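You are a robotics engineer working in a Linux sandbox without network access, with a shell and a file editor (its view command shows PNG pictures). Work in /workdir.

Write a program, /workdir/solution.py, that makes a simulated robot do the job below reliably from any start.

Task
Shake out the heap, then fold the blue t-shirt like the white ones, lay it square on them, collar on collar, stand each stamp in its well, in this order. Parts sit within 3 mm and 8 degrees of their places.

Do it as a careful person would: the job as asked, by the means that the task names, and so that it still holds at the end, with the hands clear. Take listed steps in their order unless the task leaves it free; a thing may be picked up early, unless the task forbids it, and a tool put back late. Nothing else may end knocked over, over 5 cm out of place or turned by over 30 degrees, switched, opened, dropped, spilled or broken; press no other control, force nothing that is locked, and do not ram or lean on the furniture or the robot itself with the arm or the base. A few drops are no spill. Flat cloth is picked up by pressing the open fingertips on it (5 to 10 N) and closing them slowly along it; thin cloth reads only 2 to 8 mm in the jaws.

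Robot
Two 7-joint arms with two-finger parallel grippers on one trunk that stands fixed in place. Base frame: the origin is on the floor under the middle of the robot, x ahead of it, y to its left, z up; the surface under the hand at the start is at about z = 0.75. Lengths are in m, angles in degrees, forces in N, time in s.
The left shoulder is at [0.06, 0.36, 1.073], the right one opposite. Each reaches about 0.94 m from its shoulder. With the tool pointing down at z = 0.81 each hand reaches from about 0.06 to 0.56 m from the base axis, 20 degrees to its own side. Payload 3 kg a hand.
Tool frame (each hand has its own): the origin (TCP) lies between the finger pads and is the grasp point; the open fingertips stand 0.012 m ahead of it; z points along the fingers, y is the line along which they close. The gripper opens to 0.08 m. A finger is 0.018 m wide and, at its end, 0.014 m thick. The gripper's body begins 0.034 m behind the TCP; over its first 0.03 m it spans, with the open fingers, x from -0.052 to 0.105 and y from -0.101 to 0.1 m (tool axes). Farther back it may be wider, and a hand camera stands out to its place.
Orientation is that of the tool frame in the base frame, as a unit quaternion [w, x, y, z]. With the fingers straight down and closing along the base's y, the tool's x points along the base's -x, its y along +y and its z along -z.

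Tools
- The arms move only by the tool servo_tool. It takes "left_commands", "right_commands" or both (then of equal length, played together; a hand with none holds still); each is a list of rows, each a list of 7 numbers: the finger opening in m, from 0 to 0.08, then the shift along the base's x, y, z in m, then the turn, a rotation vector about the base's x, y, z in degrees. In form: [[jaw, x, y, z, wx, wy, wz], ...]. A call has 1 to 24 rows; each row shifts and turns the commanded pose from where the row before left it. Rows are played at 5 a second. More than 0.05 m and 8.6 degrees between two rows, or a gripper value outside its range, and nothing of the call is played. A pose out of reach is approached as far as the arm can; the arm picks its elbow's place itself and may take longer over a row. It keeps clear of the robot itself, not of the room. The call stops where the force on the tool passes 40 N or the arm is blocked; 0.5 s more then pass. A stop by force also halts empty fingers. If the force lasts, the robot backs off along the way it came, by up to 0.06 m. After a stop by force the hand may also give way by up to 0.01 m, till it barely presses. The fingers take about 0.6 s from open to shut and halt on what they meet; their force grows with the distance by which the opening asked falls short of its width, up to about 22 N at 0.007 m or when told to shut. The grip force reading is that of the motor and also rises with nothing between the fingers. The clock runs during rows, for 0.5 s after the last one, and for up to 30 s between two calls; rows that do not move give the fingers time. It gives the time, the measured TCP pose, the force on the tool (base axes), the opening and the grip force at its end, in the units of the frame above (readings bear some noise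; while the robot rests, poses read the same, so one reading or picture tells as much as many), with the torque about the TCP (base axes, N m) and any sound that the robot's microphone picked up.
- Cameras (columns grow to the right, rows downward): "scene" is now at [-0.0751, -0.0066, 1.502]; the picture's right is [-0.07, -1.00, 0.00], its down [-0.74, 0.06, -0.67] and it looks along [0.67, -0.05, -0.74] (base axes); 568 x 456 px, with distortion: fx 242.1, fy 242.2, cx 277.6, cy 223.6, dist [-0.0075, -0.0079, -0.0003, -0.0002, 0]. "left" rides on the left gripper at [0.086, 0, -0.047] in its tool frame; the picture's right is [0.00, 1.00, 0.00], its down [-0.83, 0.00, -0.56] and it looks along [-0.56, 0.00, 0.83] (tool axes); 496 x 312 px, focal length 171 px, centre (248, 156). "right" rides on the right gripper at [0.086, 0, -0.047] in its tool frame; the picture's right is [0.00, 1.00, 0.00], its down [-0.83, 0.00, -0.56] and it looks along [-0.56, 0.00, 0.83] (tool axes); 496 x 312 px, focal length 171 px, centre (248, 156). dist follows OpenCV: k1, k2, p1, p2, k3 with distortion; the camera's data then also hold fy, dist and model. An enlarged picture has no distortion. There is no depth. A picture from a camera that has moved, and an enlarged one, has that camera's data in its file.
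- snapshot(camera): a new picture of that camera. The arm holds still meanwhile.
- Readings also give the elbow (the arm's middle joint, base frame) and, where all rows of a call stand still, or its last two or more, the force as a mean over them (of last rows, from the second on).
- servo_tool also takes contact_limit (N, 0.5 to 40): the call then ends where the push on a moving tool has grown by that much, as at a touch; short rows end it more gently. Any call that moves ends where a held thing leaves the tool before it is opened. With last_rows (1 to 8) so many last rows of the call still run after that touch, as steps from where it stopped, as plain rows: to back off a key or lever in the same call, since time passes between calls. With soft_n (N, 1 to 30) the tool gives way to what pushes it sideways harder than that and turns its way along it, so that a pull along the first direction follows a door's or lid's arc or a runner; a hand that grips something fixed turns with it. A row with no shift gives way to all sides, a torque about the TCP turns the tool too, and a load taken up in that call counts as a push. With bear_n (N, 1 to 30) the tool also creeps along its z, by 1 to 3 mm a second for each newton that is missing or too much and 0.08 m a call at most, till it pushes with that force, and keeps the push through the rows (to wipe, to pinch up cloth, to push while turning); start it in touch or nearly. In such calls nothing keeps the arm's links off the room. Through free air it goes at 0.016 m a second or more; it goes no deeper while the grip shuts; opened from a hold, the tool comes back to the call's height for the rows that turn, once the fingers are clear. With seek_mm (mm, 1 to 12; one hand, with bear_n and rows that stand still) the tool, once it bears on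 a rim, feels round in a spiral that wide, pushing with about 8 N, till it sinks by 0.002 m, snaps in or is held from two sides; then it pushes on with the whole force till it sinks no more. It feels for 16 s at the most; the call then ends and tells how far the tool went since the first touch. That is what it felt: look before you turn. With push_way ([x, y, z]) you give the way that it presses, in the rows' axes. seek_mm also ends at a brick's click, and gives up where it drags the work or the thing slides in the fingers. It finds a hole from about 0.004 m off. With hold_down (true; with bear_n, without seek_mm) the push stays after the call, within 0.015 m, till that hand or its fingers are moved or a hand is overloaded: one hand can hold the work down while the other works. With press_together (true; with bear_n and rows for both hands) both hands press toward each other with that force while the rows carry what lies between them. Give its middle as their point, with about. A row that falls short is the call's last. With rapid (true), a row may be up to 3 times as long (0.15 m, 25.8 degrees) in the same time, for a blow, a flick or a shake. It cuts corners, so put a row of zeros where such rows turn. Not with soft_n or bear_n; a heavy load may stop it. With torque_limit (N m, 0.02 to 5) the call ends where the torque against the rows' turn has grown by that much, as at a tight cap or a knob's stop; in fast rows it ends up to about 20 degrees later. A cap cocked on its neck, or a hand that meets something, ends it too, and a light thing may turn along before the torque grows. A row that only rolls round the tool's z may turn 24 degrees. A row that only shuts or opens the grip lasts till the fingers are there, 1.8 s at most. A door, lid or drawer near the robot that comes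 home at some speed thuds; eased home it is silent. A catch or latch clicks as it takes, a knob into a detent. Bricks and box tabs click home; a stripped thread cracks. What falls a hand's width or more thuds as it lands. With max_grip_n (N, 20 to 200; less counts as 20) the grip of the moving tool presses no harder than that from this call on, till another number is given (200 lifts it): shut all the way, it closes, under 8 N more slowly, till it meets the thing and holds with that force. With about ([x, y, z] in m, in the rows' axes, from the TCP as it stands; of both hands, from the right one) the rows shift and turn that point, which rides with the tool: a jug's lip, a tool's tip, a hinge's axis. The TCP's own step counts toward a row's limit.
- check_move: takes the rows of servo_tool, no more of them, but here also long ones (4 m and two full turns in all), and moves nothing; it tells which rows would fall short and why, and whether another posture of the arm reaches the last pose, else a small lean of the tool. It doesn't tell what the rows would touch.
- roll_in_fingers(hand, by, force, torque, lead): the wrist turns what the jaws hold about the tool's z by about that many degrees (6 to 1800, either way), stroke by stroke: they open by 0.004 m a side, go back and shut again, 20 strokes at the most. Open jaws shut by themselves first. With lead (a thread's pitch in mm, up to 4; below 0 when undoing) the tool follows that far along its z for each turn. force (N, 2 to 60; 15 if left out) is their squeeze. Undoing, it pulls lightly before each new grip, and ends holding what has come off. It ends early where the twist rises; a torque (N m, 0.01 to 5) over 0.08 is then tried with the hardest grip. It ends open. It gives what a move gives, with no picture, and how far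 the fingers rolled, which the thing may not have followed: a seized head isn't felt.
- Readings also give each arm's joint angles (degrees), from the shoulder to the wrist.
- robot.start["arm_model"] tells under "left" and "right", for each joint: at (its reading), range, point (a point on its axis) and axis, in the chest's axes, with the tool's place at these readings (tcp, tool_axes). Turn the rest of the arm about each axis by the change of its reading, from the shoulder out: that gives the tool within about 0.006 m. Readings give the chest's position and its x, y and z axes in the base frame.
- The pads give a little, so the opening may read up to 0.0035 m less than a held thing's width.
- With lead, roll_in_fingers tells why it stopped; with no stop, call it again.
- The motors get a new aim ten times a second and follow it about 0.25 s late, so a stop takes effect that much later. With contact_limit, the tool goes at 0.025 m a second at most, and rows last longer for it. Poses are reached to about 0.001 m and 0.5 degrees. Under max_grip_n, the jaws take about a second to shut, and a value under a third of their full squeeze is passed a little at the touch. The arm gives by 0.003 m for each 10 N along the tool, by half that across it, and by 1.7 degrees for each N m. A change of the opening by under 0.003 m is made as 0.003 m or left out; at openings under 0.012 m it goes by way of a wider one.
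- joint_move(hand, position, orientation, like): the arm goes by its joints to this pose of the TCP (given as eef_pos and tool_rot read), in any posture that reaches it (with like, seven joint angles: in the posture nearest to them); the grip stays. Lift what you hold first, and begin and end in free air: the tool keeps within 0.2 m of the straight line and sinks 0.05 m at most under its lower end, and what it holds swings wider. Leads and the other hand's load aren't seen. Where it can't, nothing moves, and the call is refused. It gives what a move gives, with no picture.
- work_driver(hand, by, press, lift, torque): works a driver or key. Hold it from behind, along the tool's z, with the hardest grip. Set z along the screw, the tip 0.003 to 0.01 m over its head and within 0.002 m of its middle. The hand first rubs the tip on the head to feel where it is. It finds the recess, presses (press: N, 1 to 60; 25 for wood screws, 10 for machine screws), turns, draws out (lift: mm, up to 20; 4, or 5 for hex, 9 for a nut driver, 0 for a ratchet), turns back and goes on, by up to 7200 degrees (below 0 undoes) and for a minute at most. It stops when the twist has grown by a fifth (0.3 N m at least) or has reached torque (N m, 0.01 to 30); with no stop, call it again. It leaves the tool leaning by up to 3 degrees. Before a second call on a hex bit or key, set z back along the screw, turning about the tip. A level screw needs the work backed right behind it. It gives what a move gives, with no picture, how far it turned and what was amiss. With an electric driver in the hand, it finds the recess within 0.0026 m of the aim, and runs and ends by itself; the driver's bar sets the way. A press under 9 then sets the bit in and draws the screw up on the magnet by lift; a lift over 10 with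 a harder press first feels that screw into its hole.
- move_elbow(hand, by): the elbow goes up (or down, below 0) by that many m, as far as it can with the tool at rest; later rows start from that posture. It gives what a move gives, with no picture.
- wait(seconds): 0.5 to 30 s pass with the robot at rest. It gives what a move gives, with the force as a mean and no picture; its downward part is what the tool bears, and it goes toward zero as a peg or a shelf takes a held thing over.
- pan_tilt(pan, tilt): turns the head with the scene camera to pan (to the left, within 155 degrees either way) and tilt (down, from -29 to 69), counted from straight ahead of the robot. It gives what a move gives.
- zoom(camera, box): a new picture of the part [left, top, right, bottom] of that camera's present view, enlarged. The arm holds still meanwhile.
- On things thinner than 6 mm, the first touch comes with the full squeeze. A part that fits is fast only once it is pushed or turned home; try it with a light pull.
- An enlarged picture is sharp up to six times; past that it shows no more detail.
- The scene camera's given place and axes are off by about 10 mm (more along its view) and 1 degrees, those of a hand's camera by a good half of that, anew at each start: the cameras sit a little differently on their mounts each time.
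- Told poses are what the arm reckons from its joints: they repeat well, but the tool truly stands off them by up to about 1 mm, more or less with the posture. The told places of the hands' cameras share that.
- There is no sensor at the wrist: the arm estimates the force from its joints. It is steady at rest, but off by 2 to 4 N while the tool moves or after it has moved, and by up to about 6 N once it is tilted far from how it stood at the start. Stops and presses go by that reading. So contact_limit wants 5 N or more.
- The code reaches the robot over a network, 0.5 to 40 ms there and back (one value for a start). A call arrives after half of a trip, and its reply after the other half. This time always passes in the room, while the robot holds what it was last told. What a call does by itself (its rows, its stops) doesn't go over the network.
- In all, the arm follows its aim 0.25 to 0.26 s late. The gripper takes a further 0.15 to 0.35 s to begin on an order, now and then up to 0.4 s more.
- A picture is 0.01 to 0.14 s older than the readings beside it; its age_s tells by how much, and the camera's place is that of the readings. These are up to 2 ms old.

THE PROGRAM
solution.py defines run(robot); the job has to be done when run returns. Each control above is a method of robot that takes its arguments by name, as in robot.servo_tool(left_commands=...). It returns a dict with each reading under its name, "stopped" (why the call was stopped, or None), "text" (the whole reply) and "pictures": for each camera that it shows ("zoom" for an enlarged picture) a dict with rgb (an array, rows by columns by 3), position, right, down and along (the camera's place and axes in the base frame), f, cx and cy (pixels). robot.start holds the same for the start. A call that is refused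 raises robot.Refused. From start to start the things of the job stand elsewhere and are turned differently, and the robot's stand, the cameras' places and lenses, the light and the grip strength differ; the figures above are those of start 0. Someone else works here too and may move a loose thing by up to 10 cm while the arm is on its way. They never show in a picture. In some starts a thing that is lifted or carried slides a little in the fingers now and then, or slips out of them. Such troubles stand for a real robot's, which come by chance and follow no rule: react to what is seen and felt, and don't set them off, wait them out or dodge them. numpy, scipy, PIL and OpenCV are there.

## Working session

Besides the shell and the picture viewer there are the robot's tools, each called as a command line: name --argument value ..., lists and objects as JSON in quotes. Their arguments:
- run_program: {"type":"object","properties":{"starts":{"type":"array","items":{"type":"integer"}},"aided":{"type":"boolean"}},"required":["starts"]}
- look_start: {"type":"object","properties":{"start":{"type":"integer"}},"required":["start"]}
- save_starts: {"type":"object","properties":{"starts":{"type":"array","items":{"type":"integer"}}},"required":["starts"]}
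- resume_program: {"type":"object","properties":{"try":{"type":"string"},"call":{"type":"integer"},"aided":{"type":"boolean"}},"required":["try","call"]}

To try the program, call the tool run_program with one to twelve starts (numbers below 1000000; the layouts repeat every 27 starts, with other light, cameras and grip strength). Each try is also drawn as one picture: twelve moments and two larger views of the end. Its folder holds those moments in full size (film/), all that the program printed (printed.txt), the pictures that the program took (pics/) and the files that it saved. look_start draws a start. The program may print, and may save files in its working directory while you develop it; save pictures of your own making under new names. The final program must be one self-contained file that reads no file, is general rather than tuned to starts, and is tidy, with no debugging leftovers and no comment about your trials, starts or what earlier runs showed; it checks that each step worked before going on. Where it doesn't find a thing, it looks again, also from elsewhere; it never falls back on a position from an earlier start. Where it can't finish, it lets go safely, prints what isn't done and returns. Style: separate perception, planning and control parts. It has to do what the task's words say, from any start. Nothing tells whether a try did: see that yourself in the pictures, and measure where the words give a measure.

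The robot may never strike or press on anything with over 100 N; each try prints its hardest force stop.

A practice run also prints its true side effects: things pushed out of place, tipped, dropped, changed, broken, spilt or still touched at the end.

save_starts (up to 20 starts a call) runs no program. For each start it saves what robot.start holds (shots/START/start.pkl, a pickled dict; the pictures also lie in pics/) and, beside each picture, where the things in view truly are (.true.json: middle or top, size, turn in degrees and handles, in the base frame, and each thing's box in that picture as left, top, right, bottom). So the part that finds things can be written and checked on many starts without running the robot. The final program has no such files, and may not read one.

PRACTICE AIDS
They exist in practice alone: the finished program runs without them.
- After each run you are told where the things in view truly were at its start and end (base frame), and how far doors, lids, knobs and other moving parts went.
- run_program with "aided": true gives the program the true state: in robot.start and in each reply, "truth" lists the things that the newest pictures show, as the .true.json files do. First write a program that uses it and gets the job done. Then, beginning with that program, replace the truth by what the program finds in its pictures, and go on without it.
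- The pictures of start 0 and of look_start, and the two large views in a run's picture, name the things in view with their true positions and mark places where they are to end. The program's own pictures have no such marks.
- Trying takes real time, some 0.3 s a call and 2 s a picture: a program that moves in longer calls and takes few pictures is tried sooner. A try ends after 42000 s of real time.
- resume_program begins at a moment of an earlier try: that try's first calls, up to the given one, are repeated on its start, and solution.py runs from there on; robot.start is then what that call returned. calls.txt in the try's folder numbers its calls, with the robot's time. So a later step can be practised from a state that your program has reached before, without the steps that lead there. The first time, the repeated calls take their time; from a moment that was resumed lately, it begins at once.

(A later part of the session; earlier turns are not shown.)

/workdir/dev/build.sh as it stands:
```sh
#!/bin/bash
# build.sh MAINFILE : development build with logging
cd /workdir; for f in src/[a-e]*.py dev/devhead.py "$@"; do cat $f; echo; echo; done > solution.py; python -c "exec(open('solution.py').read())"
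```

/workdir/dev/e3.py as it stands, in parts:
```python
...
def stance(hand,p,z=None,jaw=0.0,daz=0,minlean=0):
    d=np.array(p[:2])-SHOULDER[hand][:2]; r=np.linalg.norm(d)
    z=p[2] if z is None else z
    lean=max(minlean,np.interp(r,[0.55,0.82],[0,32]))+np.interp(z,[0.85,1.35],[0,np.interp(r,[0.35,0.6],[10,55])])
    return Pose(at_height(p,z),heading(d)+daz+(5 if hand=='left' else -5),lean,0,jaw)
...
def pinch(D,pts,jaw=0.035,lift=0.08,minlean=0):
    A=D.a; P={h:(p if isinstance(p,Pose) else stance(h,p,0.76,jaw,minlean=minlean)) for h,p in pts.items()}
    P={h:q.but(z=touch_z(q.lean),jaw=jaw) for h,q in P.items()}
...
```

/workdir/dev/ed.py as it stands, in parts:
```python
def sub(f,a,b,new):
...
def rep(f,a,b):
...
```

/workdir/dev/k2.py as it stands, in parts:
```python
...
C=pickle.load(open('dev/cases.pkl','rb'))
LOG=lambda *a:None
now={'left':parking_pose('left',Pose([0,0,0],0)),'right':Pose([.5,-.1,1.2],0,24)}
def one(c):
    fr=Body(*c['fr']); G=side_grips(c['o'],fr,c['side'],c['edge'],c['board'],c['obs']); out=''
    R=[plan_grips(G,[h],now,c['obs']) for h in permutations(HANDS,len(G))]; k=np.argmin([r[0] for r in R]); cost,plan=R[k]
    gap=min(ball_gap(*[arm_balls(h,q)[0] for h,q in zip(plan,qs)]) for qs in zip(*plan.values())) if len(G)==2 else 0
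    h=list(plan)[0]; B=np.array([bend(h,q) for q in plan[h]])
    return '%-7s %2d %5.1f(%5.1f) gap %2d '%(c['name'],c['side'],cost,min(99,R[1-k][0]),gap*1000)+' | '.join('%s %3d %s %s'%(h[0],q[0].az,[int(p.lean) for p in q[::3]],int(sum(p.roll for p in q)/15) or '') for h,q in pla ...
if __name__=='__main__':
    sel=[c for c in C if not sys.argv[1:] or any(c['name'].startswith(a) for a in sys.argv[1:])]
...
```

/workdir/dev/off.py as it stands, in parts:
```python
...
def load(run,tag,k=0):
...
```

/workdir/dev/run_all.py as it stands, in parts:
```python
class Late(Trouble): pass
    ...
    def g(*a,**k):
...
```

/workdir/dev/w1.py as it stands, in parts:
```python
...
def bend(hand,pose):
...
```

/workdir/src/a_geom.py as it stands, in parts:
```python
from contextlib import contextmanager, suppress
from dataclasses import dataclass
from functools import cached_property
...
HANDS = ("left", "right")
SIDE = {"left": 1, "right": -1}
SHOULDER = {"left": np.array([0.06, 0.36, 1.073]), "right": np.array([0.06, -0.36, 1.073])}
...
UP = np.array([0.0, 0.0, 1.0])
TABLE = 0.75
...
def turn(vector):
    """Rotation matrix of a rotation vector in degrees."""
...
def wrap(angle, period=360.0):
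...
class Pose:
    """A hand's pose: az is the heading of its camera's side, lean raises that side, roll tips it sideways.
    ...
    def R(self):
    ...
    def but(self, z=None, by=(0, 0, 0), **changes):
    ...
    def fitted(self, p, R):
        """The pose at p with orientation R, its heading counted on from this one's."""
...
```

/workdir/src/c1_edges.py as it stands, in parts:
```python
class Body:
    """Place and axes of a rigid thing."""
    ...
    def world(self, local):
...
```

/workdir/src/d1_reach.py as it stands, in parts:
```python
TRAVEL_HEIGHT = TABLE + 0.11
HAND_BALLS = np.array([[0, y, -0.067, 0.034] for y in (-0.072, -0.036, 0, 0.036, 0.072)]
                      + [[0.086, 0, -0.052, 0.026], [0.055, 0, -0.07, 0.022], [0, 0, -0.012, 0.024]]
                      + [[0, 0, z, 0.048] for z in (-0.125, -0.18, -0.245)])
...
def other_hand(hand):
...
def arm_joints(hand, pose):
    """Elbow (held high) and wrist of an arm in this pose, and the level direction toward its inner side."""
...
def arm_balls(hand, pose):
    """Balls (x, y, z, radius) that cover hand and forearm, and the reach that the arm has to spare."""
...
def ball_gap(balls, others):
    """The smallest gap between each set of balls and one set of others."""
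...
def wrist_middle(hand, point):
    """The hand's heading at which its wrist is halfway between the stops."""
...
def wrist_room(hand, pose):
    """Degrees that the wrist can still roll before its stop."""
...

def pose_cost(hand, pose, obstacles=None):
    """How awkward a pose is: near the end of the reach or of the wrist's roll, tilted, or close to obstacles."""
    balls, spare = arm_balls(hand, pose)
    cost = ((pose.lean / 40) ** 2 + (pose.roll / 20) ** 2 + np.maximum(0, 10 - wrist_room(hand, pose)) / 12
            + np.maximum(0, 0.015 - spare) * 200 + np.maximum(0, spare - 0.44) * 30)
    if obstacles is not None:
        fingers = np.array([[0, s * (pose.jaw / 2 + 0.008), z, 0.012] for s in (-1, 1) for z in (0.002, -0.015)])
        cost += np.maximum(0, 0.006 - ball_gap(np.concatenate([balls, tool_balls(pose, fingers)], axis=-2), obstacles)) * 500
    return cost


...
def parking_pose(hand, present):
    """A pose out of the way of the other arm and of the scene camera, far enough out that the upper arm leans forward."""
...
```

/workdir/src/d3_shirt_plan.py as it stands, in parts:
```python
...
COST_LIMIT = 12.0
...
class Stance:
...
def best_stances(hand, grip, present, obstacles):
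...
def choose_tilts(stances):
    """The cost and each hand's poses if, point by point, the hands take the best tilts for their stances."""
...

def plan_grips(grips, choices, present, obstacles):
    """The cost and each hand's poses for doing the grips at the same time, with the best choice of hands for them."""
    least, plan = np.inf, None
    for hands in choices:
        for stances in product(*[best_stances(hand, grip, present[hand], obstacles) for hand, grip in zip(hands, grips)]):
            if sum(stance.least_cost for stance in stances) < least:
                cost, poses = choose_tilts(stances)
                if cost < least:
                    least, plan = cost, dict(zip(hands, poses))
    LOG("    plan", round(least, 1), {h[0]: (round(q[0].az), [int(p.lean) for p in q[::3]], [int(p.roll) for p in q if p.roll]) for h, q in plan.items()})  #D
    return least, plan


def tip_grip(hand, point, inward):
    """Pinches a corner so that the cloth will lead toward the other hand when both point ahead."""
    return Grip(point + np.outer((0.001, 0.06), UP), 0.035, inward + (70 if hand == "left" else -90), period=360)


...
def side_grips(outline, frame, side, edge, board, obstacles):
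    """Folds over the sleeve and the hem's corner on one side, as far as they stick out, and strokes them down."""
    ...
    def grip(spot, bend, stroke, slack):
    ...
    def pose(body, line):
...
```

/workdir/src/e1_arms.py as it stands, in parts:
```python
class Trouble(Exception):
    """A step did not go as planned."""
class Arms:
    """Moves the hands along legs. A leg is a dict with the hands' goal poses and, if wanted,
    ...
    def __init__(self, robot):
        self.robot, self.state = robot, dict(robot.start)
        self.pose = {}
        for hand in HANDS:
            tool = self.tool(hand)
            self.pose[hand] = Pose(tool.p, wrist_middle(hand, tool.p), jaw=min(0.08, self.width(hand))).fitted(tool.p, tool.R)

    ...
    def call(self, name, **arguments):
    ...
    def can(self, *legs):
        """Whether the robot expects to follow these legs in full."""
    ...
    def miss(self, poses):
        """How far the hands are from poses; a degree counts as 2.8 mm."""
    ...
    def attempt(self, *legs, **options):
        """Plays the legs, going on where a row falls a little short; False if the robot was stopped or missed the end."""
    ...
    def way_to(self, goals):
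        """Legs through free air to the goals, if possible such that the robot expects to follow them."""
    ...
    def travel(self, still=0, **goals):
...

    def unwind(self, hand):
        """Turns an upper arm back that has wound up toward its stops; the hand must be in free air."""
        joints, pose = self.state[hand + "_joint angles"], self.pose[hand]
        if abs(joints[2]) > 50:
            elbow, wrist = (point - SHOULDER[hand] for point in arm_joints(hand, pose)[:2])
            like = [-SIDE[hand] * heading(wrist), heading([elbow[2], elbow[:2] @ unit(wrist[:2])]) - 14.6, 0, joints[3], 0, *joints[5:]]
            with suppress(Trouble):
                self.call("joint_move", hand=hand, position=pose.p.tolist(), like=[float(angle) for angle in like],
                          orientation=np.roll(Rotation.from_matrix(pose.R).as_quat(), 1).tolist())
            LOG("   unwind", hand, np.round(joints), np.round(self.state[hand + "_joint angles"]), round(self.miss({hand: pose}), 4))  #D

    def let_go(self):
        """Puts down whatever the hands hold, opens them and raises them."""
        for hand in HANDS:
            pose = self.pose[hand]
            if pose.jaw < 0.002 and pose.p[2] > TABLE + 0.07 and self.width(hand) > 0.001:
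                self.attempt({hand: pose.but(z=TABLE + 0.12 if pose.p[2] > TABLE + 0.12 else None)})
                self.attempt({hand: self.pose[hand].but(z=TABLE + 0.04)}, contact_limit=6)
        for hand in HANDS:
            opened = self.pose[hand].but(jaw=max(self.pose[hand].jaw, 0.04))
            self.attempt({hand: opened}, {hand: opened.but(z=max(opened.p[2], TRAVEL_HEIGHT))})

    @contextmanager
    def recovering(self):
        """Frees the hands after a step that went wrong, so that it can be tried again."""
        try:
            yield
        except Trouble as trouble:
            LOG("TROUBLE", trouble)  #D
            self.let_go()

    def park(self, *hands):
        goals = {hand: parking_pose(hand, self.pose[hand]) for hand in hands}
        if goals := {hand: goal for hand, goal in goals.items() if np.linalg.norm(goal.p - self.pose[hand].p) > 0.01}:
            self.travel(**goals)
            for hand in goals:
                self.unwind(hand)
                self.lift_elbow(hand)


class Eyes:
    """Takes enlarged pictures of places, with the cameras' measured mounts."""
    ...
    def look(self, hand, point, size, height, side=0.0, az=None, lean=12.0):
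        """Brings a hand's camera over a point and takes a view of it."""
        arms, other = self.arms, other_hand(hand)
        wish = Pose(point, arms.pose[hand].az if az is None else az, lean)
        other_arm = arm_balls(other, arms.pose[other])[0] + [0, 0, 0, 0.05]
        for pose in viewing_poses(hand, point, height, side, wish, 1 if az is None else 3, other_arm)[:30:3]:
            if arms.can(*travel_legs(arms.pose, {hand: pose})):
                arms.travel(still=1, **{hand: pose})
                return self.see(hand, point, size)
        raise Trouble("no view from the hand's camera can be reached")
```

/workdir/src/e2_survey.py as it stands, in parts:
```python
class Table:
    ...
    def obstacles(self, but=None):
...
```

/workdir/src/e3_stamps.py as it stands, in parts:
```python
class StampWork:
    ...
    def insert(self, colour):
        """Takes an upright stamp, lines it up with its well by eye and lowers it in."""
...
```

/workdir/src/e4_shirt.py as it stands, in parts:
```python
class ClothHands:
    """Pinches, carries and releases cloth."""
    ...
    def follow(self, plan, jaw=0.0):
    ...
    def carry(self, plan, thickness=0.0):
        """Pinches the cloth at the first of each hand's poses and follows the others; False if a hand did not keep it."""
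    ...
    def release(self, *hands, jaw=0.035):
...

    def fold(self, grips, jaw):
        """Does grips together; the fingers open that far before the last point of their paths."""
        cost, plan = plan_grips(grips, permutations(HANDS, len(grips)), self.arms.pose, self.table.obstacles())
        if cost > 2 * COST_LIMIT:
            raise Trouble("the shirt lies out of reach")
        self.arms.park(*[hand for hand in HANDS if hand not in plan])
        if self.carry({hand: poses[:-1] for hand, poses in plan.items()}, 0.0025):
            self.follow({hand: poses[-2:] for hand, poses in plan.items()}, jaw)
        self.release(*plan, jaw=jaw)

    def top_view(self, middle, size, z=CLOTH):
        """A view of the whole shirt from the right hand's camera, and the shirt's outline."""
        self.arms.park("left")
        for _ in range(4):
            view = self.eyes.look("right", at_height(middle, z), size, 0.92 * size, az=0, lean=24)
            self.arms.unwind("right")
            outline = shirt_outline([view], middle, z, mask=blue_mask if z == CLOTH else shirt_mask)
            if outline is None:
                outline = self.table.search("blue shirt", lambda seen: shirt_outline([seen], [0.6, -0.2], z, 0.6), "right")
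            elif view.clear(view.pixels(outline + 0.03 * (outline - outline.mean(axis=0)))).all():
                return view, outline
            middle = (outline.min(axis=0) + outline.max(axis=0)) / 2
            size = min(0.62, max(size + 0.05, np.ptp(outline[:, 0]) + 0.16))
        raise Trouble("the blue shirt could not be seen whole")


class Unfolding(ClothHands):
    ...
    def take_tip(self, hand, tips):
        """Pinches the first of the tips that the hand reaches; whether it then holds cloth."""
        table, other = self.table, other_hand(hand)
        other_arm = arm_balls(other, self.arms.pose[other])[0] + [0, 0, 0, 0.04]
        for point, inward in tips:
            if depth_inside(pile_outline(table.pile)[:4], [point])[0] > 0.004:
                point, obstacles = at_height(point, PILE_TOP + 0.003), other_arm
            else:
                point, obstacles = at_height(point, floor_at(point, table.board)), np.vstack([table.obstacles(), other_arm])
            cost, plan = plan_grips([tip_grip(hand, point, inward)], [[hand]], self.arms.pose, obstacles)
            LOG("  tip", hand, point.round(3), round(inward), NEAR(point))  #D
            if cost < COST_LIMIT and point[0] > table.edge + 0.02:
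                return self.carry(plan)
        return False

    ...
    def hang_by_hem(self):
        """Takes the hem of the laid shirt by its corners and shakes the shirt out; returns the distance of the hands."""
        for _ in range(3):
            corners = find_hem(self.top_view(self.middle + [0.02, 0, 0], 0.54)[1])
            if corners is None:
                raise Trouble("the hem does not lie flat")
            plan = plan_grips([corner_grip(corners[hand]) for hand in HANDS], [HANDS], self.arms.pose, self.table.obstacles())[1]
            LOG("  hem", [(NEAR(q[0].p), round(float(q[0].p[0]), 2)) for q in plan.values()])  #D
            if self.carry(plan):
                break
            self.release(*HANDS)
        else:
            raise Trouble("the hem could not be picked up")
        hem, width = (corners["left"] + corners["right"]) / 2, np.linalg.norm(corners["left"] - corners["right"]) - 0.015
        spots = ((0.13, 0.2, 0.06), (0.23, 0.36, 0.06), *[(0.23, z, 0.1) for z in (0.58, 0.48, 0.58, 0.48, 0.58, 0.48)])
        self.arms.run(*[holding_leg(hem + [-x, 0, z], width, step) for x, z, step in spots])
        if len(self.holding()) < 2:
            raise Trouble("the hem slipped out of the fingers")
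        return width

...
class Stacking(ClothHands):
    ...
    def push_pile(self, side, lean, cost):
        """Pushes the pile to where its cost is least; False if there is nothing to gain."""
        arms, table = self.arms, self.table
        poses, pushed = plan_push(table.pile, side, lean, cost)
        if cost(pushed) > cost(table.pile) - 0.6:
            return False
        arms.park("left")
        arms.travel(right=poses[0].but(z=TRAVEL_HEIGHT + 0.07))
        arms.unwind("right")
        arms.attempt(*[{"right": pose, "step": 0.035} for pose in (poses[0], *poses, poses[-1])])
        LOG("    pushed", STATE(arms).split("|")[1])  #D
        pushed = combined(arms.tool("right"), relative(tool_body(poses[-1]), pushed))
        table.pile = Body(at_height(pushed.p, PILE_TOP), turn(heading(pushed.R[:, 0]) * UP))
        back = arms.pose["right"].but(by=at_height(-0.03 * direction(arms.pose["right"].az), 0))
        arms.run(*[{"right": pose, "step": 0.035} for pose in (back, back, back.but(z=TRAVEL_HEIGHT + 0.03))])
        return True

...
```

```bash
cd /workdir; cp -r src src_v10; cat dev/ed.py; cat > /tmp/e.py <<'E'
exec(open('dev/ed.py').read())
f='src/d1_reach.py'
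rep(f,'''def pose_cost(hand, pose, obstacles=None):
    """How awkward a pose is: near the end of the reach or of the wrist's roll, tilted, or close to obstacles."""
    balls, spare = arm_balls(hand, pose)
    cost = ((pose.lean / 40) ** 2 + (pose.roll / 20) ** 2 + np.maximum(0, 10 - wrist_room(hand, pose)) / 12
            + np.maximum(0, 0.015 - spare) * 200 + np.maximum(0, spare - 0.44) * 30)
''','''def plain_posture(hand, pose):
    """The joint angles for a pose, roughly, with the elbow high and neither upper arm nor forearm twisted."""
    elbow, wrist, inward = arm_joints(hand, pose)
    ahead = np.cross(UP, SIDE[hand] * inward)
    upper, fore, tool = (np.degrees(np.arctan2(np.sum(link * ahead, axis=-1), link[..., 2]))
                         for link in (elbow - SHOULDER[hand], wrist - elbow, pose.R[..., 2]))
    return (-SIDE[hand] * np.degrees(np.arctan2(ahead[..., 1], ahead[..., 0])), upper - 14.6, 0, (fore - upper + 26.7) % 360, 0,
            wrap(tool - fore - 12.1), SIDE[hand] * (pose.az - wrist_middle(hand, pose.p)) - 45)


def pose_cost(hand, pose, obstacles=None):
    """How awkward a pose is: near the end of the reach or of the wrist's roll or bend, tilted, or close to obstacles."""
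    balls, spare = arm_balls(hand, pose)
    cost = ((pose.lean / 40) ** 2 + (pose.roll / 20) ** 2 + np.maximum(0, 10 - wrist_room(hand, pose)) / 12
            + np.maximum(0, 0.015 - spare) * 200 + np.maximum(0, spare - 0.44) * 30
            + (np.maximum(0, -18 - plain_posture(hand, pose)[5]) / 6) ** 2)
''')
f='src/d3_shirt_plan.py'
sub(f,'def plan_grips','def tip_grip','''def plan_grips(grips, hands, present, obstacles):
    """The cost and each hand's poses for doing the grips at the same time."""
    least, plan = np.inf, None
    for stances in product(*[best_stances(hand, grip, present[hand], obstacles) for hand, grip in zip(hands, grips)]):
        if sum(stance.least_cost for stance in stances) < least:
            cost, poses = choose_tilts(stances)
            if cost < least:
                least, plan = cost, dict(zip(hands, poses))
    return least, plan


def staggered(grips, leader):
    """The grips with one of them going ahead, while the other waits just above its pinch."""
    def path(points, leads):
        waiting = points[[-2, -2]] if leads else points[[0, 0]] + 0.008 * UP
        return np.insert(points, -1 if leads else 1, waiting, axis=0)

    return [replace(grip, path=path(grip.path, grip is leader)) for grip in grips]


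def fold_plans(grips, present, obstacles):
    """Plans for doing the grips, best first: with either choice of hands and, where the arms crowd each other, staggered."""
    choices = list(permutations(HANDS, len(grips)))
    plans = [plan_grips(grips, hands, present, obstacles) for hands in choices]
    if len(grips) == 2 and min(cost for cost, _ in plans) > 5:
        for leader, hands in product(grips, choices):
            cost, plan = plan_grips(staggered(grips, leader), hands, present, obstacles)
            plans.append((cost + 1, plan))
    plans.sort(key=lambda option: option[0])
    for cost, plan in plans[:2]: LOG("    plan", round(cost, 1), *[(h[0], len(q), round(q[0].az), [int(p.lean) for p in q[::3]], int(sum(p.roll for p in q) / 15)) for h, q in plan.items()])  #D
    return [plan for cost, plan in plans if cost < 2 * COST_LIMIT]


''')
rep('src/a_geom.py','import dataclass','import dataclass, replace')
E
python /tmp/e.py; grep -n "def plan_grips" -B3 -A3 src/d3_shirt_plan.py; grep -n "def tip_grip" -B4 -A2 src/d3_shirt_plan.py
python - <<'E'
import re
s=open('/workdir/dev/k2.py').read()
s=s[:s.index('def one')]+'''def one(c):
    fr=Body(*c['fr']); G=side_grips(c['o'],fr,c['side'],c['edge'],c['board'],c['obs']); out=[]
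    global LOG; K=[]; LOG=lambda *a:K.append(a[1]); P=fold_plans(G,now,c['obs']); plan=P[0]
    gap=min(ball_gap(*[arm_balls(h,q)[0] for h,q in zip(plan,qs)]) for qs in zip(*plan.values())) if len(G)==2 else 0
    h=list(plan)[0]; B=np.array([bend(h,q) for q in plan[h]]); lag='' if len(plan[h])==8 else 'hem first' if np.linalg.norm((plan[h][2].p-plan[h][0].p)[:2])<.002 else 'sleeve first'
    return '%-7s %2d %5.1f(%5.1f) gap %2d '%(c['name'],c['side'],K[0],min(99,K[1]),gap*1000)+' | '.join('%s %3d %s %s'%(h[0],q[0].az,[int(p.lean) for p in q[::3]],int(sum(p.roll for p in q)/15) or '') for h,q in plan.items())+'  j6 min %d '%B[:,0].min()+lag
'''+s[s.index("if __name__=='__main__'"):]
open('/workdir/dev/k2.py','w').write(s.replace('Pool(8)','Pool(2)'))
E
time python dev/k2.py 025; python - <<'E'
exec(open('/workdir/dev/off.py').read())
print(np.round(plain_posture('left',Pose([0.6162, 0.2257, 1.0711],180))),np.round(plain_posture('right',Pose([0.5378, -0.2389, 1.1002],-180))))
E
```

```text
def sub(f,a,b,new):
    s=open(f).read(); i=s.index(a); j=s.index(b,i+1) if b else len(s); open(f,'w').write(s[:i]+new+s[j:])
def rep(f,a,b):
    s=open(f).read(); assert a in s,(f,a); open(f,'w').write(s.replace(a,b))
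79-             for stance, tilts in zip(stances, zip(*chosen))])
80-
81-
82:def plan_grips(grips, hands, present, obstacles):
83-    """The cost and each hand's poses for doing the grips at the same time."""
84-    least, plan = np.inf, None
85-    for stances in product(*[best_stances(hand, grip, present[hand], obstacles) for hand, grip in zip(hands, grips)]):
111-    for cost, plan in plans[:2]: LOG("    plan", round(cost, 1), *[(h[0], len(q), round(q[0].az), [int(p.lean) for p in q[::3]], int(sum(p.roll for p in q) / 15)) for h, q in plan.items()])  #D
112-    return [plan for cost, plan in plans if cost < 2 * COST_LIMIT]
113-
114-
115:def tip_grip(hand, point, inward):
116-    """Pinches a corner so that the cloth will lead toward the other hand when both point ahead."""
117-    return Grip(point + np.outer((0.001, 0.06), UP), 0.035, inward + (70 if hand == "left" else -90), period=360)
025/14   1   3.6( 37.5) gap 59 l   1 [34, 40, 22]  | r   1 [8, 8, 8]   j6 min 11 
025/14  -1  11.0( 11.0) gap 37 l -31 [28, 16, 28] -4 | r -16 [16, 0, 0] 7  j6 min -20 
025/16   1   5.7(  6.7) gap 38 l -45 [40, 34, 22]  | r   0 [8, 0, 8]   j6 min -8 
025/16  -1  11.7( 13.5) gap 35 l  12 [28, 34, 34] -4 | r  27 [28, 22, 22] 7  j6 min -20 
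025/20   1   5.4(  9.5) gap 42 l -30 [40, 28, 28] 3 | r   0 [8, 0, 8] 2  j6 min -12 
025/20  -1   6.6( 12.8) gap 38 r  27 [40, 46, 22] -4 | l  -3 [16, 8, 8] -3  j6 min -22 
025/25   1   0.8( 37.6) gap 56 l  -1 [28, 22, 16]  | r  -1 [0, 0, 0]   j6 min 17 
025/25  -1   0.8(  4.5) gap 57 l -17 [22, 28, 22]  | r  -2 [0, 0, 0]   j6 min -9 
025/26   1   1.0( 26.5) gap 58 l -15 [28, 22, 16]  | r   0 [0, 0, 0]   j6 min 8 
025/26  -1   2.1(  2.7) gap 39 r  27 [28, 28, 22]  | l  -3 [8, 8, 16] -1  j6 min -19 
025/27   1   1.3( 35.3) gap 56 l -31 [28, 22, 22]  | r  -1 [8, 8, 8]   j6 min 0 
025/27  -1   1.5(  5.3) gap 45 l -34 [16, 28, 28]  | r  -4 [16, 8, 8]   j6 min -12 
025/29   1   4.5( 46.2) gap 57 l -46 [34, 40, 22]  | r  -1 [8, 0, 0]   j6 min -9 
025/29  -1   3.3( 12.2) gap 38 l -49 [16, 16, 28]  | r  -4 [22, 8, 8] 7  j6 min -11 
025/30   1   2.3( 40.4) gap 61 l -14 [28, 34, 28]  | r   1 [8, 8, 8]   j6 min 3 
025/30  -1   1.3(  8.0) gap 47 l  -1 [28, 34, 34]  | r  -1 [0, 0, 0]   j6 min -9 
025/30   1   2.1( 37.3) gap 55 l -31 [28, 28, 22]  | r  -1 [8, 8, 8]   j6 min 0 
025/30  -1   0.6(  6.7) gap 56 l  -4 [16, 22, 22]  | r  -4 [0, 0, 0]   j6 min 0 
025/31   1   1.2( 23.8) gap 60 l -32 [28, 28, 28]  | r  -2 [8, 8, 8]   j6 min -9 
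025/31  -1   5.3(  7.9) gap 37 r  10 [40, 40, 28] -1 | l  -5 [8, 8, 8] -3  j6 min -16 
025/32   1   5.0( 33.1) gap 41 l -30 [34, 40, 34]  | r   0 [0, 8, 8] 1  j6 min -18 
025/32  -1   1.7( 11.9) gap 51 r  27 [28, 28, 28]  | l  -3 [8, 8, 16]   j6 min -15 
025/33   1   3.5( 33.6) gap 60 l -45 [34, 34, 34]  | r   0 [0, 0, 8]   j6 min -15 
025/36   1   2.5( 42.9) gap 54 l -30 [28, 34, 28]  | r   0 [8, 8, 8]   j6 min -4 
025/36  -1   1.0( 10.1) gap 57 l  -3 [28, 28, 28]  | r  -3 [8, 0, 0]   j6 min -10 
[ 14.   4.   0. 113.   0.  63.  14.] [ 14. -11.   0. 126.   0.  64.  14.]
real	0m46.227s
user	1m24.120s
sys	0m2.473s
```

```bash
cd /workdir; cat > /tmp/e.py <<'E'
exec(open('dev/ed.py').read())
f='src/d3_shirt_plan.py'
sub(f,'def staggered','def tip_grip','''def fold_plans(grips, present, obstacles):
    """The workable plans for doing the grips, one for each choice of hands, best first."""
    plans = sorted((plan_grips(grips, hands, present, obstacles) for hands in permutations(HANDS, len(grips))), key=lambda plan: plan[0])
    for cost, plan in plans[:1]: LOG("    plan", round(cost, 1), *[(h[0], round(q[0].az), [int(p.lean) for p in q[::3]], int(sum(p.roll for p in q) / 15)) for h, q in plan.items()])  #D
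    return [plan for cost, plan in plans if cost < 2 * COST_LIMIT]


''')
rep('src/a_geom.py','import dataclass, replace','import dataclass')
f='src/e1_arms.py'
sub(f,'    def unwind(self','    def let_go','''    def swing(self, hand, pose):
        """Takes an empty hand by its joints to a pose and the arm to its plain posture; False if the robot finds no way."""
        try:
            self.call("joint_move", hand=hand, position=pose.p.tolist(), like=[float(angle) for angle in plain_posture(hand, pose)],
                      orientation=np.roll(Rotation.from_matrix(pose.R).as_quat(), 1).tolist())
        except Trouble as trouble:  #D
            LOG("   no swing", hand, str(trouble)[:150])  #D
            return False  #D
        except Trouble:
            return False
        finally:
            self.pose[hand] = min(pose, self.pose[hand], key=lambda aim: self.miss({hand: aim})).but(jaw=self.pose[hand].jaw)
        LOG("   swing", hand, np.round(self.state[hand + "_joint angles"]), round(self.miss({hand: pose}), 4))  #D
        return self.miss({hand: pose}) < 0.014

    def unwind(self, hand):
        """Turns an upper arm or a forearm back that has wound up toward its stops; the hand must be empty."""
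        joints, pose = self.state[hand + "_joint angles"], self.pose[hand]
        if abs(joints[2]) > (35 if joints[1] < 5 else 50) or abs(joints[4]) > 90:
            LOG("   unwind", hand, np.round(joints), pose.p.round(2))  #D
            if pose.p[2] < SWING_HEIGHT:
                self.attempt({hand: pose.but(z=SWING_HEIGHT)})
            self.swing(hand, self.pose[hand])

    def untangle(self, hands):
        """Parks empty hands that are stuck at a joint's stop or in each other's way."""
        stuck = [hand for hand in hands if not self.swing(hand, parking_pose(hand, self.pose[hand]))]
        return all([self.swing(hand, parking_pose(hand, self.pose[hand])) for hand in stuck])

''')
sub(f,'''        for hand in HANDS:
            opened = self.pose''','    @contextmanager','''        raised = []
        for hand in HANDS:
            opened = self.pose[hand].but(jaw=max(self.pose[hand].jaw, 0.04))
            raised.append(self.attempt({hand: opened}, {hand: opened.but(z=max(opened.p[2], SWING_HEIGHT))}))
        if not all(raised):
            self.untangle(HANDS)

''')
rep(f,'''            self.travel(**goals)
            for hand in goals:''','''            if not self.attempt(*self.way_to(goals)) and not self.untangle(goals):
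                raise Trouble("a hand could not be parked")
            for hand in goals:''')
rep(f,'''        arms, other = self.arms, other_hand(hand)
        wish''','''        arms, other = self.arms, other_hand(hand)
        if abs(arms.state[hand + "_joint angles"][4]) > 90:
            arms.unwind(hand)
        wish''')
rep('src/d1_reach.py','TRAVEL_HEIGHT = TABLE + 0.11\n','TRAVEL_HEIGHT = TABLE + 0.11\nSWING_HEIGHT = TABLE + 0.18\n')
f='src/e4_shirt.py'
sub(f,'    def fold(self, grips, jaw)','    def top_view','''    def within_reach(self, plan):
        """Whether the robot expects to get to a plan's pinches and to follow it."""
        way = self.arms.way_to({hand: poses[0].but(by=0.065 * UP) for hand, poses in plan.items()})
        return self.arms.can(*way, *[dict(zip(plan, poses)) for poses in zip(*plan.values())])

    def fold(self, grips, jaw):
        """Does grips together; the fingers open that far before the last point of their paths."""
        plans = fold_plans(grips, self.arms.pose, self.table.obstacles())
        if not plans:
            raise Trouble("the shirt lies out of reach")
        plan = plans[0]
        if len(plan) == 1:
            self.arms.park(other_hand(*plan))
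        elif not self.within_reach(plan):
            self.arms.park(*HANDS)
            plan = next(filter(self.within_reach, plans), plan)
        if self.carry({hand: poses[:-1] for hand, poses in plan.items()}, 0.0025):
            self.follow({hand: poses[-2:] for hand, poses in plan.items()}, jaw)
        self.release(*plan, jaw=jaw)

''')
rep(f,'plan_grips([tip_grip(hand, point, inward)], [[hand]],','plan_grips([tip_grip(hand, point, inward)], [hand],')
rep(f,'for hand in HANDS], [HANDS], self.arms.pose','for hand in HANDS], HANDS, self.arms.pose')
rep(f,'arms.travel(right=poses[0].but(z=TRAVEL_HEIGHT + 0.07))','arms.travel(right=poses[0].but(z=SWING_HEIGHT))')
E
python /tmp/e.py; sed -n '/def swing/,/def park/p' src/e1_arms.py | head -70; sed -n 40,70p runs/025_start14/log.txt | cut -c1-200 | grep -v "press"; grep -n "TROUBLE a hand" -B4 runs/025_start14/log.txt | head -8 | cut -c1-420
```

```text
    def swing(self, hand, pose):
        """Takes an empty hand by its joints to a pose and the arm to its plain posture; False if the robot finds no way."""
        try:
            self.call("joint_move", hand=hand, position=pose.p.tolist(), like=[float(angle) for angle in plain_posture(hand, pose)],
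                      orientation=np.roll(Rotation.from_matrix(pose.R).as_quat(), 1).tolist())
        except Trouble as trouble:  #D
            LOG("   no swing", hand, str(trouble)[:150])  #D
            return False  #D
        except Trouble:
            return False
        finally:
            self.pose[hand] = min(pose, self.pose[hand], key=lambda aim: self.miss({hand: aim})).but(jaw=self.pose[hand].jaw)
        LOG("   swing", hand, np.round(self.state[hand + "_joint angles"]), round(self.miss({hand: pose}), 4))  #D
        return self.miss({hand: pose}) < 0.014

    def unwind(self, hand):
        """Turns an upper arm or a forearm back that has wound up toward its stops; the hand must be empty."""
        joints, pose = self.state[hand + "_joint angles"], self.pose[hand]
        if abs(joints[2]) > (35 if joints[1] < 5 else 50) or abs(joints[4]) > 90:
            LOG("   unwind", hand, np.round(joints), pose.p.round(2))  #D
            if pose.p[2] < SWING_HEIGHT:
                self.attempt({hand: pose.but(z=SWING_HEIGHT)})
            self.swing(hand, self.pose[hand])

    def untangle(self, hands):
        """Parks empty hands that are stuck at a joint's stop or in each other's way."""
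        stuck = [hand for hand in hands if not self.swing(hand, parking_pose(hand, self.pose[hand]))]
        return all([self.swing(hand, parking_pose(hand, self.pose[hand])) for hand in stuck])

    def let_go(self):
        """Puts down whatever the hands hold, opens them and raises them."""
        for hand in HANDS:
            pose = self.pose[hand]
            if pose.jaw < 0.002 and pose.p[2] > TABLE + 0.07 and self.width(hand) > 0.001:
                self.attempt({hand: pose.but(z=TABLE + 0.12 if pose.p[2] > TABLE + 0.12 else None)})
                self.attempt({hand: self.pose[hand].but(z=TABLE + 0.04)}, contact_limit=6)
        raised = []
        for hand in HANDS:
            opened = self.pose[hand].but(jaw=max(self.pose[hand].jaw, 0.04))
            raised.append(self.attempt({hand: opened}, {hand: opened.but(z=max(opened.p[2], SWING_HEIGHT))}))
        if not all(raised):
            self.untangle(HANDS)

    @contextmanager
    def recovering(self):
        """Frees the hands after a step that went wrong, so that it can be tried again."""
        try:
            yield
        except Trouble as trouble:
            LOG("TROUBLE", trouble)  #D
            self.let_go()

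    def park(self, *hands):
152/610     pinched {'l': 0.0}
153/625  holding ['right'] l [0.759, -0.103, 0.79] w=0.0 F=[-2.1, -0.7, 0.0] q=[26, 69, 12, 59, -16, 32, -175] | r [0.548, -0.397, 1.012] w=0.0027 F=[1.8, 0.0, -0.8] q=[-20, -10, 16, 142, 3, 37, -178]
165/780     plan 0.6 {'l': (-53, [22], [])}
165/780   tip left [ 0.759 -0.101  0.75 ] -123 corner 0 at 24
177/928     pinched {'l': 0.0029}
177/928  holding ['left', 'right'] l [0.76, -0.102, 0.835] w=0.0029 F=[-0.3, 0.6, 0.8] q=[14, 68, 32, 59, -29, 39, -191] | r [0.548, -0.397, 1.012] w=0.0027 F=[0.1, 0.3, -1.9] q=[-19, -10, 15, 142, 3,
183/1012    !! 5 8 0.011 stopped in row 7 (left hand): the force on the tool changed by as much as was as left joints allow a turn about the tool's z of: [70.0, -340.0] right joints allow a turn about
187/1075   stretch 0.508 ['corner 1 at 469', 'corner 2 at 12']
187/1075  holding ['right'] l [0.576, 0.077, 1.251] w=0.0008 F=[-0.7, -1.0, -0.9] q=[-12, -20, 38, 126, 18, 27, -187] | r [0.577, -0.43, 1.251] w=0.0027 F=[2.1, -0.4, -1.6] q=[-21, -24, 12, 127, 4, 47
199/1302     plan 0.9 {'l': (-39, [28], [])}
199/1302   tip left [ 0.767 -0.115  0.75 ] -124 corner 0 at 20
205/1465     pinched {'l': 0.0024}
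205/1465  holding ['left', 'right'] l [0.764, -0.116, 0.825] w=0.0024 F=[-1.1, 0.3, -2.2] q=[16, 72, 33, 54, -40, 41, -170] | r [0.548, -0.396, 1.011] w=0.0027 F=[-0.2, -0.1, -1.3] q=[-19, -10, 15, 14
212/1587    !! 5 8 0.003 stopped in row 7 (right hand): the force on the tool changed by as much as was a left joints allow a turn about the tool's z of: [70.0, -340.0] right joints allow a turn about
215/1655   stretch 0.506 ['corner 0 at 10', 'corner 2 at 13']
215/1655     print 0
215/1655     square 106 0.7
215/1655     match [0.97 0.57]
222/1797     plan 0.1 {'l': (19, [0], [])}
222/1797   tip left [ 0.589 -0.075  0.75 ] -51 corner 3 at 23
228/1931     pinched {'l': 0.0024}
228/1931  holding ['left', 'right'] l [0.588, -0.074, 0.824] w=0.0024 F=[0.2, -0.1, -2.1] q=[22, 44, 20, 94, -20, 45, -110] | r [0.808, -0.43, 0.825] w=0.0027 F=[0.0, 0.1, 0.0] q=[-12, 47, 6, 95, -20,
234/2027    !! 4 8 0.005 stopped in row 6 (left hand): the force on the tool changed by as much as was as left joints allow a turn about the tool's z of: [70.0, -340.0] right joints allow a turn about
13-66/94   inspect red [0.6674 0.2757 0.75  ] 1 0.94 p31 true err [-0.7 -0.5 -0.5] tilt 0
14-68/96   take orange grasp [279. -16.   0.] put [270.  60.   0.] [0.738 0.279 0.795]
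15-72/100     over 0.96 [-0.6  0.4  1.4]
16-76/108    !! 6 17 0.004 stopped in row 7 (left hand): the held thing left the tool; the commanded pose i left joints allow a turn about the tool's z of: [360.0, -20.0] l [0.676, 0.035, 0.829] w=0.0 F=[-0.4, -1.7, 0.0] q=[70, 61, -55, 89, 58, 60, 95] | r [0.671, -0.599, 1.061] w=0.0799 F=[2.0, -1.1, -0.1] q=[-43, 21, 25, 94, -10, 67, -166]
17:76/108 TROUBLE a hand could not follow its path
--
106-344/3254    !! 0 2 0.022 None left hand out of reach, approached as far as the arm can: row 1 (row 1: the arm would meet the other arm; short by 0.022 m and 0.0 degrees) left joint l [0.53, -0.095, 0.837] w=0.0027 F=[-0.3, 1.4, 1.1] q=[2, 46, 49, 112, -101, 48, -43] | r [0.805, -0.056, 0.801] w=0.0025 F=[0.3, -0.7, -1.8] q=[-142, -70, 146, 56, 53, 58, -167]
107-348/3290    !! 2 3 0.033 None left hand out of reach, approached as far as the arm can: row 3 (row 3: the arm would meet the other arm; short by 0.032 m and 0.0 degrees) left joint l [0.53, -0.178, 0.827] w=0.0176 F=[-2.3, -0.1, 0.9] q=[15, 55, 47, 98, -103, 58, -42] | r [0.804, -0.098, 0.86] w=0.0185 F=[0.5, -1.3, -0.8] q=[-136, -65, 134, 65, 62, 64, -174]
```

```bash
cd /workdir; cat > /tmp/e.py <<'E'
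exec(open('dev/ed.py').read())
f='src/e1_arms.py'
sub(f,'''        try:
            self.call("joint_move"''','    def unwind','''        with suppress(Trouble):
            stopped = self.call("joint_move", hand=hand, like=[float(angle) for angle in plain_posture(hand, pose)], position=pose.p.tolist(),
                                orientation=np.roll(Rotation.from_matrix(pose.R).as_quat(), 1).tolist())["stopped"]
            LOG("   swing", hand, stopped, np.round(self.state[hand + "_joint angles"]), round(self.miss({hand: pose}), 4))  #D
            pose = pose.but(jaw=self.pose[hand].jaw)
            self.pose[hand] = pose.fitted(self.tool(hand).p, self.tool(hand).R) if stopped else pose
            return not stopped
        LOG("   no swing", hand)  #D
        return False

''')
E
python /tmp/e.py; cat > dev/mk6.py <<'E'
exec(open('dev/k2.py').read().split('def one')[0])
def one(c):
    fr=Body(*c['fr']); G=side_grips(c['o'],fr,c['side'],c['edge'],c['board'],c['obs'])
    return (c['name'],c['side'],[round(float(x),3) for x in fr.world([.19,0,0])],[{h:[[round(float(x),4) for x in (*q.p,q.az,q.lean,q.roll)] for q in v] for h,v in p.items()} for p in fold_plans(G,now,c['obs'])])
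if __name__=='__main__':
    R=Pool(2).map(one,C)
    M=pickle.load(open('shots/0/start.pkl','rb'))['arm_model']
    def fk(h,q):
        m=M[h]; R=np.array(m['tool_axes']).T; p=np.array(m['tcp'])
        for i in range(6,-1,-1):
            T=turn(np.array(m['axis'][i])*(q[i]-m['at'][i])); p=m['point'][i]+T@(p-m['point'][i]); R=T@R
        return [round(float(x),4) for x in p+[0,0,1.073]],np.roll(Rotation.from_matrix(R).as_quat(),1).round(5).tolist(),q
    BAD=[{'right':fk('right',[65,22,-42,130,-128,-17,-47])},{'right':fk('right',[10,59,15,62,-18,54,-154]),'left':fk('left',[29,22,-14,109,-162,-31,-24])},{'right':fk('right',[-136,-65,134,64,62,64,-174]),'left':fk('left',[14,52,48,99,-101,58,-43])}]
    print(BAD)
    open('dev/b6.py','w').write('CASES=%r\nBAD=%r\n'%(R,BAD)+open('dev/b6t.py').read())
E
cat > dev/b6t.py <<'E'
class T: pass
def run(robot):
    arms=Arms(robot); eyes=Eyes(arms); t=T(); t.arms,t.eyes=arms,eyes; C=ClothHands(t); eyes.see=lambda *a:None
    part=int(abs(robot.start['left_eef_pos'][0]-0.6162)>0.0005); Q=lambda:[np.round(arms.state[h+'_joint angles']).astype(int) for h in HANDS]
    def view(m):
        arms.park('left'); eyes.look('right',np.array(m),.56,.92*.56,az=0,lean=24); arms.unwind('right')
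    arms.park(*HANDS)
    for n,bad in enumerate(BAD if part==0 else []):
      for how in (0,1):
        try:
            for h,(p,q,j) in bad.items():
                arms.call('joint_move',hand=h,position=(np.array(p)+[0,0,.01]).tolist(),orientation=q,like=j); arms.pose[h]=Pose(p,0).fitted(arms.tool(h).p,arms.tool(h).R)
            LOG('bad',n,how,*Q())
            if how: arms.let_go()
            view([.62,-.1,.755]); LOG('  ok',*Q())
        except Exception: LOG(n,traceback.format_exc()[-200:])
        arms.let_go(); arms.park(*HANDS)
    for name,side,m,plans in CASES[part::2]:
        try:
            view(m); plans=[{k:[Pose(q[:3],*q[3:],0.035) for q in v] for k,v in g.items()} for g in plans]
            ok=[C.within_reach(p) for p in plans]
            if not ok[0]: arms.park(*HANDS); ok+=[C.within_reach(p) for p in plans]
            plan=plans[0]; up=lambda p:p.but(z=max(p.p[2],TABLE+.1))
            arms.travel(**{h:up(q[0]) for h,q in plan.items()})
            done=arms.attempt(*[{h:up(p) for h,p in zip(plan,l)} for l in zip(*plan.values())])
            LOG(name,side,ok,done,*Q())
        except Exception: LOG(name,traceback.format_exc()[-200:]); arms.let_go()
E
python dev/mk6.py; bash dev/build.sh dev/b6.py
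```

```text
[{'right': ([0.4585, -0.1036, 0.8608], [-0.03757, 0.9547, 0.22843, 0.18698], [65, 22, -42, 130, -128, -17, -47])}, {'right': ([0.8145, -0.103, 0.854], [-0.00367, 0.99797, 0.00833, 0.06309], [10, 59, 15, 62, -18, 54, -154]), 'left': ([0.5541, 0.1733, 0.929], [0.04523, 0.9576, -0.22923, 0.16854], [29, 22, -14, 109, -162, -31, -24])}, {'right': ([0.806, -0.0881, 0.8676], [-0.13764, 0.98338, -0.11585, 0.02452], [-136, -65, 134, 64, 62, 64, -174]), 'left': ([0.5364, -0.1775, 0.8555], [0.07952, 0.91251, 0.17894, 0.35914], [14, 52, 48, 99, -101, 58, -43])}]
```

run_program --starts '[0,1]' --aided true

```text
start 0: the program ran to its end; ended at 444 s after 266 calls; force stops 0; side effects: none; picture: runs/026_start0/film.png
truly, at the start (base frame, m): blue t-shirt middle [0.595, -0.238, 0.782], its own corners (two of the hem, then the upper outer ends) [[0.68, -0.224, 0.752], [0.604, -0.243, 0.751], [0.547, -0.14, 0.751], [0.652, -0.312, 0.751]], the middle of its top edge [0.505, -0.211, 0.752], 20% lying open; stamp holder middle [0.646, 0.126, 0.768], turned -90.0 degrees; round stamp middle [0.434, 0.042, 0.784], turned -55.0 degrees; square stamp middle [0.528, 0.112, 0.784], turned 146.0 degrees; triangular stamp middle [0.465, 0.124, 0.784], turned -115.0 degrees; hexagonal stamp middle [0.544, -0.021, 0.764], turned -147.0 degrees; oval stamp middle [0.44, 0.236, 0.775], turned 153.0 degrees; stamp board middle [0.576, 0.126, 0.754], turned -90.0 degrees; folded white t-shirt middle [0.588, -0.493, 0.781], turned -83.0 degrees; folded white t-shirt middle [0.59, -0.497, 0.76], turned -85.0 degrees
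truly, at the end (base frame, m): blue t-shirt middle [0.595, -0.239, 0.782], its own corners (two of the hem, then the upper outer ends) [[0.68, -0.224, 0.752], [0.604, -0.243, 0.751], [0.547, -0.14, 0.751], [0.652, -0.312, 0.751]], the middle of its top edge [0.505, -0.211, 0.752], 20% lying open; stamp holder middle [0.646, 0.126, 0.768], turned -90.0 degrees; round stamp middle [0.434, 0.042, 0.784], turned -55.0 degrees; square stamp middle [0.528, 0.112, 0.784], turned 146.0 degrees; triangular stamp middle [0.465, 0.124, 0.784], turned -115.0 degrees; hexagonal stamp middle [0.544, -0.021, 0.764], turned -147.0 degrees; oval stamp middle [0.44, 0.236, 0.775], turned 153.0 degrees; folded white t-shirt middle [0.588, -0.493, 0.781], turned -83.0 degrees; folded white t-shirt middle [0.59, -0.497, 0.76], turned -85.0 degrees; stamp board middle [0.576, 0.126, 0.754], turned -90.0 degrees

start 1: the program ran to its end; ended at 311 s after 248 calls; force stops 0; side effects: none; picture: runs/026_start1/film.png
truly, at the start (base frame, m): blue t-shirt middle [0.545, -0.288, 0.782], its own corners (two of the hem, then the upper outer ends) [[0.63, -0.273, 0.752], [0.554, -0.293, 0.751], [0.497, -0.19, 0.751], [0.602, -0.362, 0.751]], the middle of its top edge [0.456, -0.261, 0.752], 20% lying open; stamp holder middle [0.596, 0.076, 0.768], turned -90.0 degrees; round stamp middle [0.489, -0.039, 0.779], turned 54.0 degrees; square stamp middle [0.361, 0.184, 0.775], turned -132.0 degrees; triangular stamp middle [0.39, -0.008, 0.784], turned 178.0 degrees; hexagonal stamp middle [0.478, 0.103, 0.784], turned -27.0 degrees; oval stamp middle [0.47, 0.184, 0.781], turned -87.0 degrees; stamp board middle [0.526, 0.076, 0.754], turned -90.0 degrees
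truly, at the end (base frame, m): blue t-shirt middle [0.545, -0.288, 0.782], its own corners (two of the hem, then the upper outer ends) [[0.63, -0.273, 0.752], [0.554, -0.293, 0.751], [0.497, -0.19, 0.751], [0.602, -0.362, 0.751]], the middle of its top edge [0.456, -0.261, 0.752], 20% lying open; stamp holder middle [0.596, 0.076, 0.768], turned -90.0 degrees; square stamp middle [0.361, 0.184, 0.775], turned -132.0 degrees; triangular stamp middle [0.39, -0.008, 0.784], turned 178.0 degrees; hexagonal stamp middle [0.422, 0.112, 0.784], turned -24.0 degrees; oval stamp middle [0.47, 0.184, 0.781], turned -87.0 degrees; stamp board middle [0.526, 0.076, 0.754], turned -90.0 degrees
```

```bash
cd /workdir; sed -n '1,/^[0-9/]* 023/p' runs/026_start0/log.txt | cut -c1-190 | head -50; echo; cat runs/026_start[01]/log.txt | grep -E " 02[35]/" | grep -v "\[True.* True " | cut -c1-170; echo; cat runs/026_start[01]/log.txt | grep -cE " 02[35]/"; grep -h "check:" runs/026_start1/log.txt | cut -c1-170 | head
```

```text
0/8 bad 0 0 [-16  17 -14  95   4  68 -30] [  69   22  -46  130 -130  -18  -44]
0/8    unwind right [  69.   22.  -46.  130. -130.  -18.  -44.] [ 0.46 -0.1   0.87]
0/12    swing right None [  22.   -3.    8.  155.  -20.    6. -158.] 0.0007
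0/14   ok [-16  17 -14  95   4  68 -30] [  22  -21   10  129  -11   52 -142]
0/23 bad 0 1 [-16  17 -14  95   4  69 -31] [  70   22  -47  130 -129  -19  -45]
0/25    unwind right [  86.   21.  -64.  126. -139.  -27.  -33.] [ 0.46 -0.1   0.93]
0/29    swing right None [  24.   -3.    6.  155.  -18.    6. -158.] 0.0008
0/30   ok [-16  17 -14  95   4  68 -31] [  20  -21   12  129  -11   52 -142]
0/41 bad 1 0 [  32   21  -18  109 -160  -32  -26] [  10   58   15   62  -18   55 -154]
0/41    !! 0 6 0.062 None left hand out of reach, approached as far as the arm can: row 1 (row 1: joint 5, 6 at its end (1 is at the shoulder); short by 0.061 m and 5.0 degrees l [0.556, 0.1
0/46    swing left None [ -29.   16.    2.   96.   -1.   68. -202.] 0.0007
0/48   ok [ -29   16    2   96   -1   68 -202] [   8  -23   22  130   -4   51 -147]
0/57 bad 1 1 [  32   21  -18  109 -160  -32  -26] [  10   58   16   62  -19   55 -154]
0/60    !! 0 6 0.062 None left hand out of reach, approached as far as the arm can: row 1 (row 1: joint 5, 6 at its end (1 is at the shoulder); short by 0.061 m and 5.0 degrees l [0.556, 0.1
0/65    swing left None [ -31.   16.    3.   95.   -1.   68. -202.] 0.0005
0/67   ok [ -31   16    3   95   -1   68 -202] [   7  -23   24  129   -4   51 -147]
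0/76 2 
  File "solution.py", line 1258, in call
    raise Trouble(f"the robot refused {name}: {refusal}") from refusal
<run_path>.Trouble: the robot refused joint_move: it found no way there; nothing moved

0/79    unwind right [-148.  -41.  108.   92.   40.   77. -205.] [ 0.67 -0.6   1.06]
0/83    swing right None [ -22.   19.    1.   94.   -0.   66. -181.] 0.0007
0/88 2 
  File "solution.py", line 1258, in call
    raise Trouble(f"the robot refused {name}: {refusal}") from refusal
<run_path>.Trouble: the robot refused joint_move: it found no way there; nothing moved

0/93    unwind right [-147.  -41.  108.   92.   40.   77. -205.] [ 0.67 -0.6   1.06]
0/98    swing right None [ -22.   19.    0.   94.    0.   66. -182.] 0.001
0/109 023/1 1 [True] True [ 35  41  28 102 -58  37 -94] [  -1   42   12   91  -11   48 -165]


49
0/33    check: left hand would fall short: row 12 (row 12: the arm is stretched; short by 0.014 m and 0.0 degrees; no clear posture reaches the last pose from here)
0/153    check: left hand would fall short: row 7, 12 (row 7: the arm is stretched; short by 0.02 m and 0.0 degrees; no clear posture reaches the last pose from here)
0/198    check: right hand would fall short: row 5 (row 5: the arm is stretched; short by 0.055 m and 0.0 degrees; another posture of the arm reaches the last pose)
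```

```bash
cd /workdir; cat > /tmp/e.py <<'E'
exec(open('dev/ed.py').read())
f='src/e1_arms.py'
sub(f,'''        stuck = [hand for hand in hands if not self.swing''','    def let_go','''        def freed(hand):
            goal = parking_pose(hand, self.pose[hand])
            return self.swing(hand, goal) or self.attempt({hand: goal})

        return all([freed(hand) for hand in [hand for hand in hands if not freed(hand)]])

''')
E
python /tmp/e.py; cat dev/dep.py; python dev/moved.py 025 2>&1 | cut -c1-200 | tail -14; python dev/str2.py 025 fold_sides 1 .30 16 20 32 29 31 27
```

```text
import sys
exec(open('dev/off.py').read())
for run in sys.argv[1:]:
  for r in sorted(glob.glob(f'runs/{run}_start*')):
    txt=open(r+'/log.txt').read().split('packet')[0].split('TROUBLE the blue')[0]; fs=sorted(glob.glob(r+'/p*_lay_open.png')+glob.glob(r+'/p*_fold_sides.png')); out=[]; k=0
    for blk in txt.split('  side ')[1:]:
        m=re.match(r'(\S+) *\[(.*?)\] (\S+) \[.*\] (\d)',blk); side=int(m[1]); F=Body(np.array(m[2].split(),float),turn(float(m[3])*UP))
        if m[4]=='0': continue
        k+=1
        if m[4]=='1' or k>=len(fs): continue
        g=lambda w:[eval(l[l.index('{'):]) for l in blk.split('\n') if w in l][0]
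        pl,P,W=g('plan'),g('press'),g('pinched'); h,h2=list(pl)
        if min(W.values())<.001: continue
        v0,v=loadf(fs[k-1]),loadf(fs[k]); n0=F.local(np.array(v0.truth['blue t-shirt']['neck'])); p=F.local(np.array(P[h][0]))
        o0=shirt_outline([v0],F.world([.2,0,0]),.755); ext=(side*F.local(o0)[:,1]).max()
        o=shirt_outline([v],F.world([.2,0,0]),.76); G=fit_panel(o,F,.21,{-side:OPEN_EDGE if side>0 else FOLDED_EDGE}); n=G.local(np.array(v.truth['blue t-shirt']['neck']))
        e=side_edge(o,G,side,np.array([.03,.2,.35])); e2=side_edge(o,G,-side,np.array([.03,.2,.35]))
        out.append('%s az%3d w%.1f/%.1f ext%3d at %3d,%3d n%3d -> %3d'%(h,pl[h][0],W[h]*1e3,W[h2]*1e3,ext*1e3,p[0]*1e3,side*p[1]*1e3,side*n0[1]*1e3,(e[2]-side*n[1])*1e3)+(' hem %3d'%(e[0]*1e3) if side>0 else '/%d W %d %d %d'%((e2[2]+side*n[1])*1e3,*(1e3*(e+e2)))))
    print(r[5:8],'%2s'%r[14:],' | '.join(out))
14 057_fold_si:holder[7, 1] 057_fold_si:square[11, 0] 057_fold_si:hexago[12, 5]
16 060_inspect:folded[64, -158]
20 050_fold_si:holder[5, -12] 050_fold_si:square[10, -6] 050_fold_si:oval[9, -3] 051_fold_he:board[6, -9] 056_inspect:folded[47, -131]
25 056_inspect:folded[9, -141]
26
27 058_inspect:folded[15, -130]
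29 052_inspect:folded[5, -220]
30 054_inspect:folded[29, -170] 074_inspect:folded[8, -182]
31 058_inspect:folded[10, -50]
32 067_inspect:folded[-15, -137]
33
36 052_fold_si:holder[8, -18] 052_fold_si:oval[12, -8] 054_fold_he:board[6, -10] 059_inspect:folded[44, -112]
```

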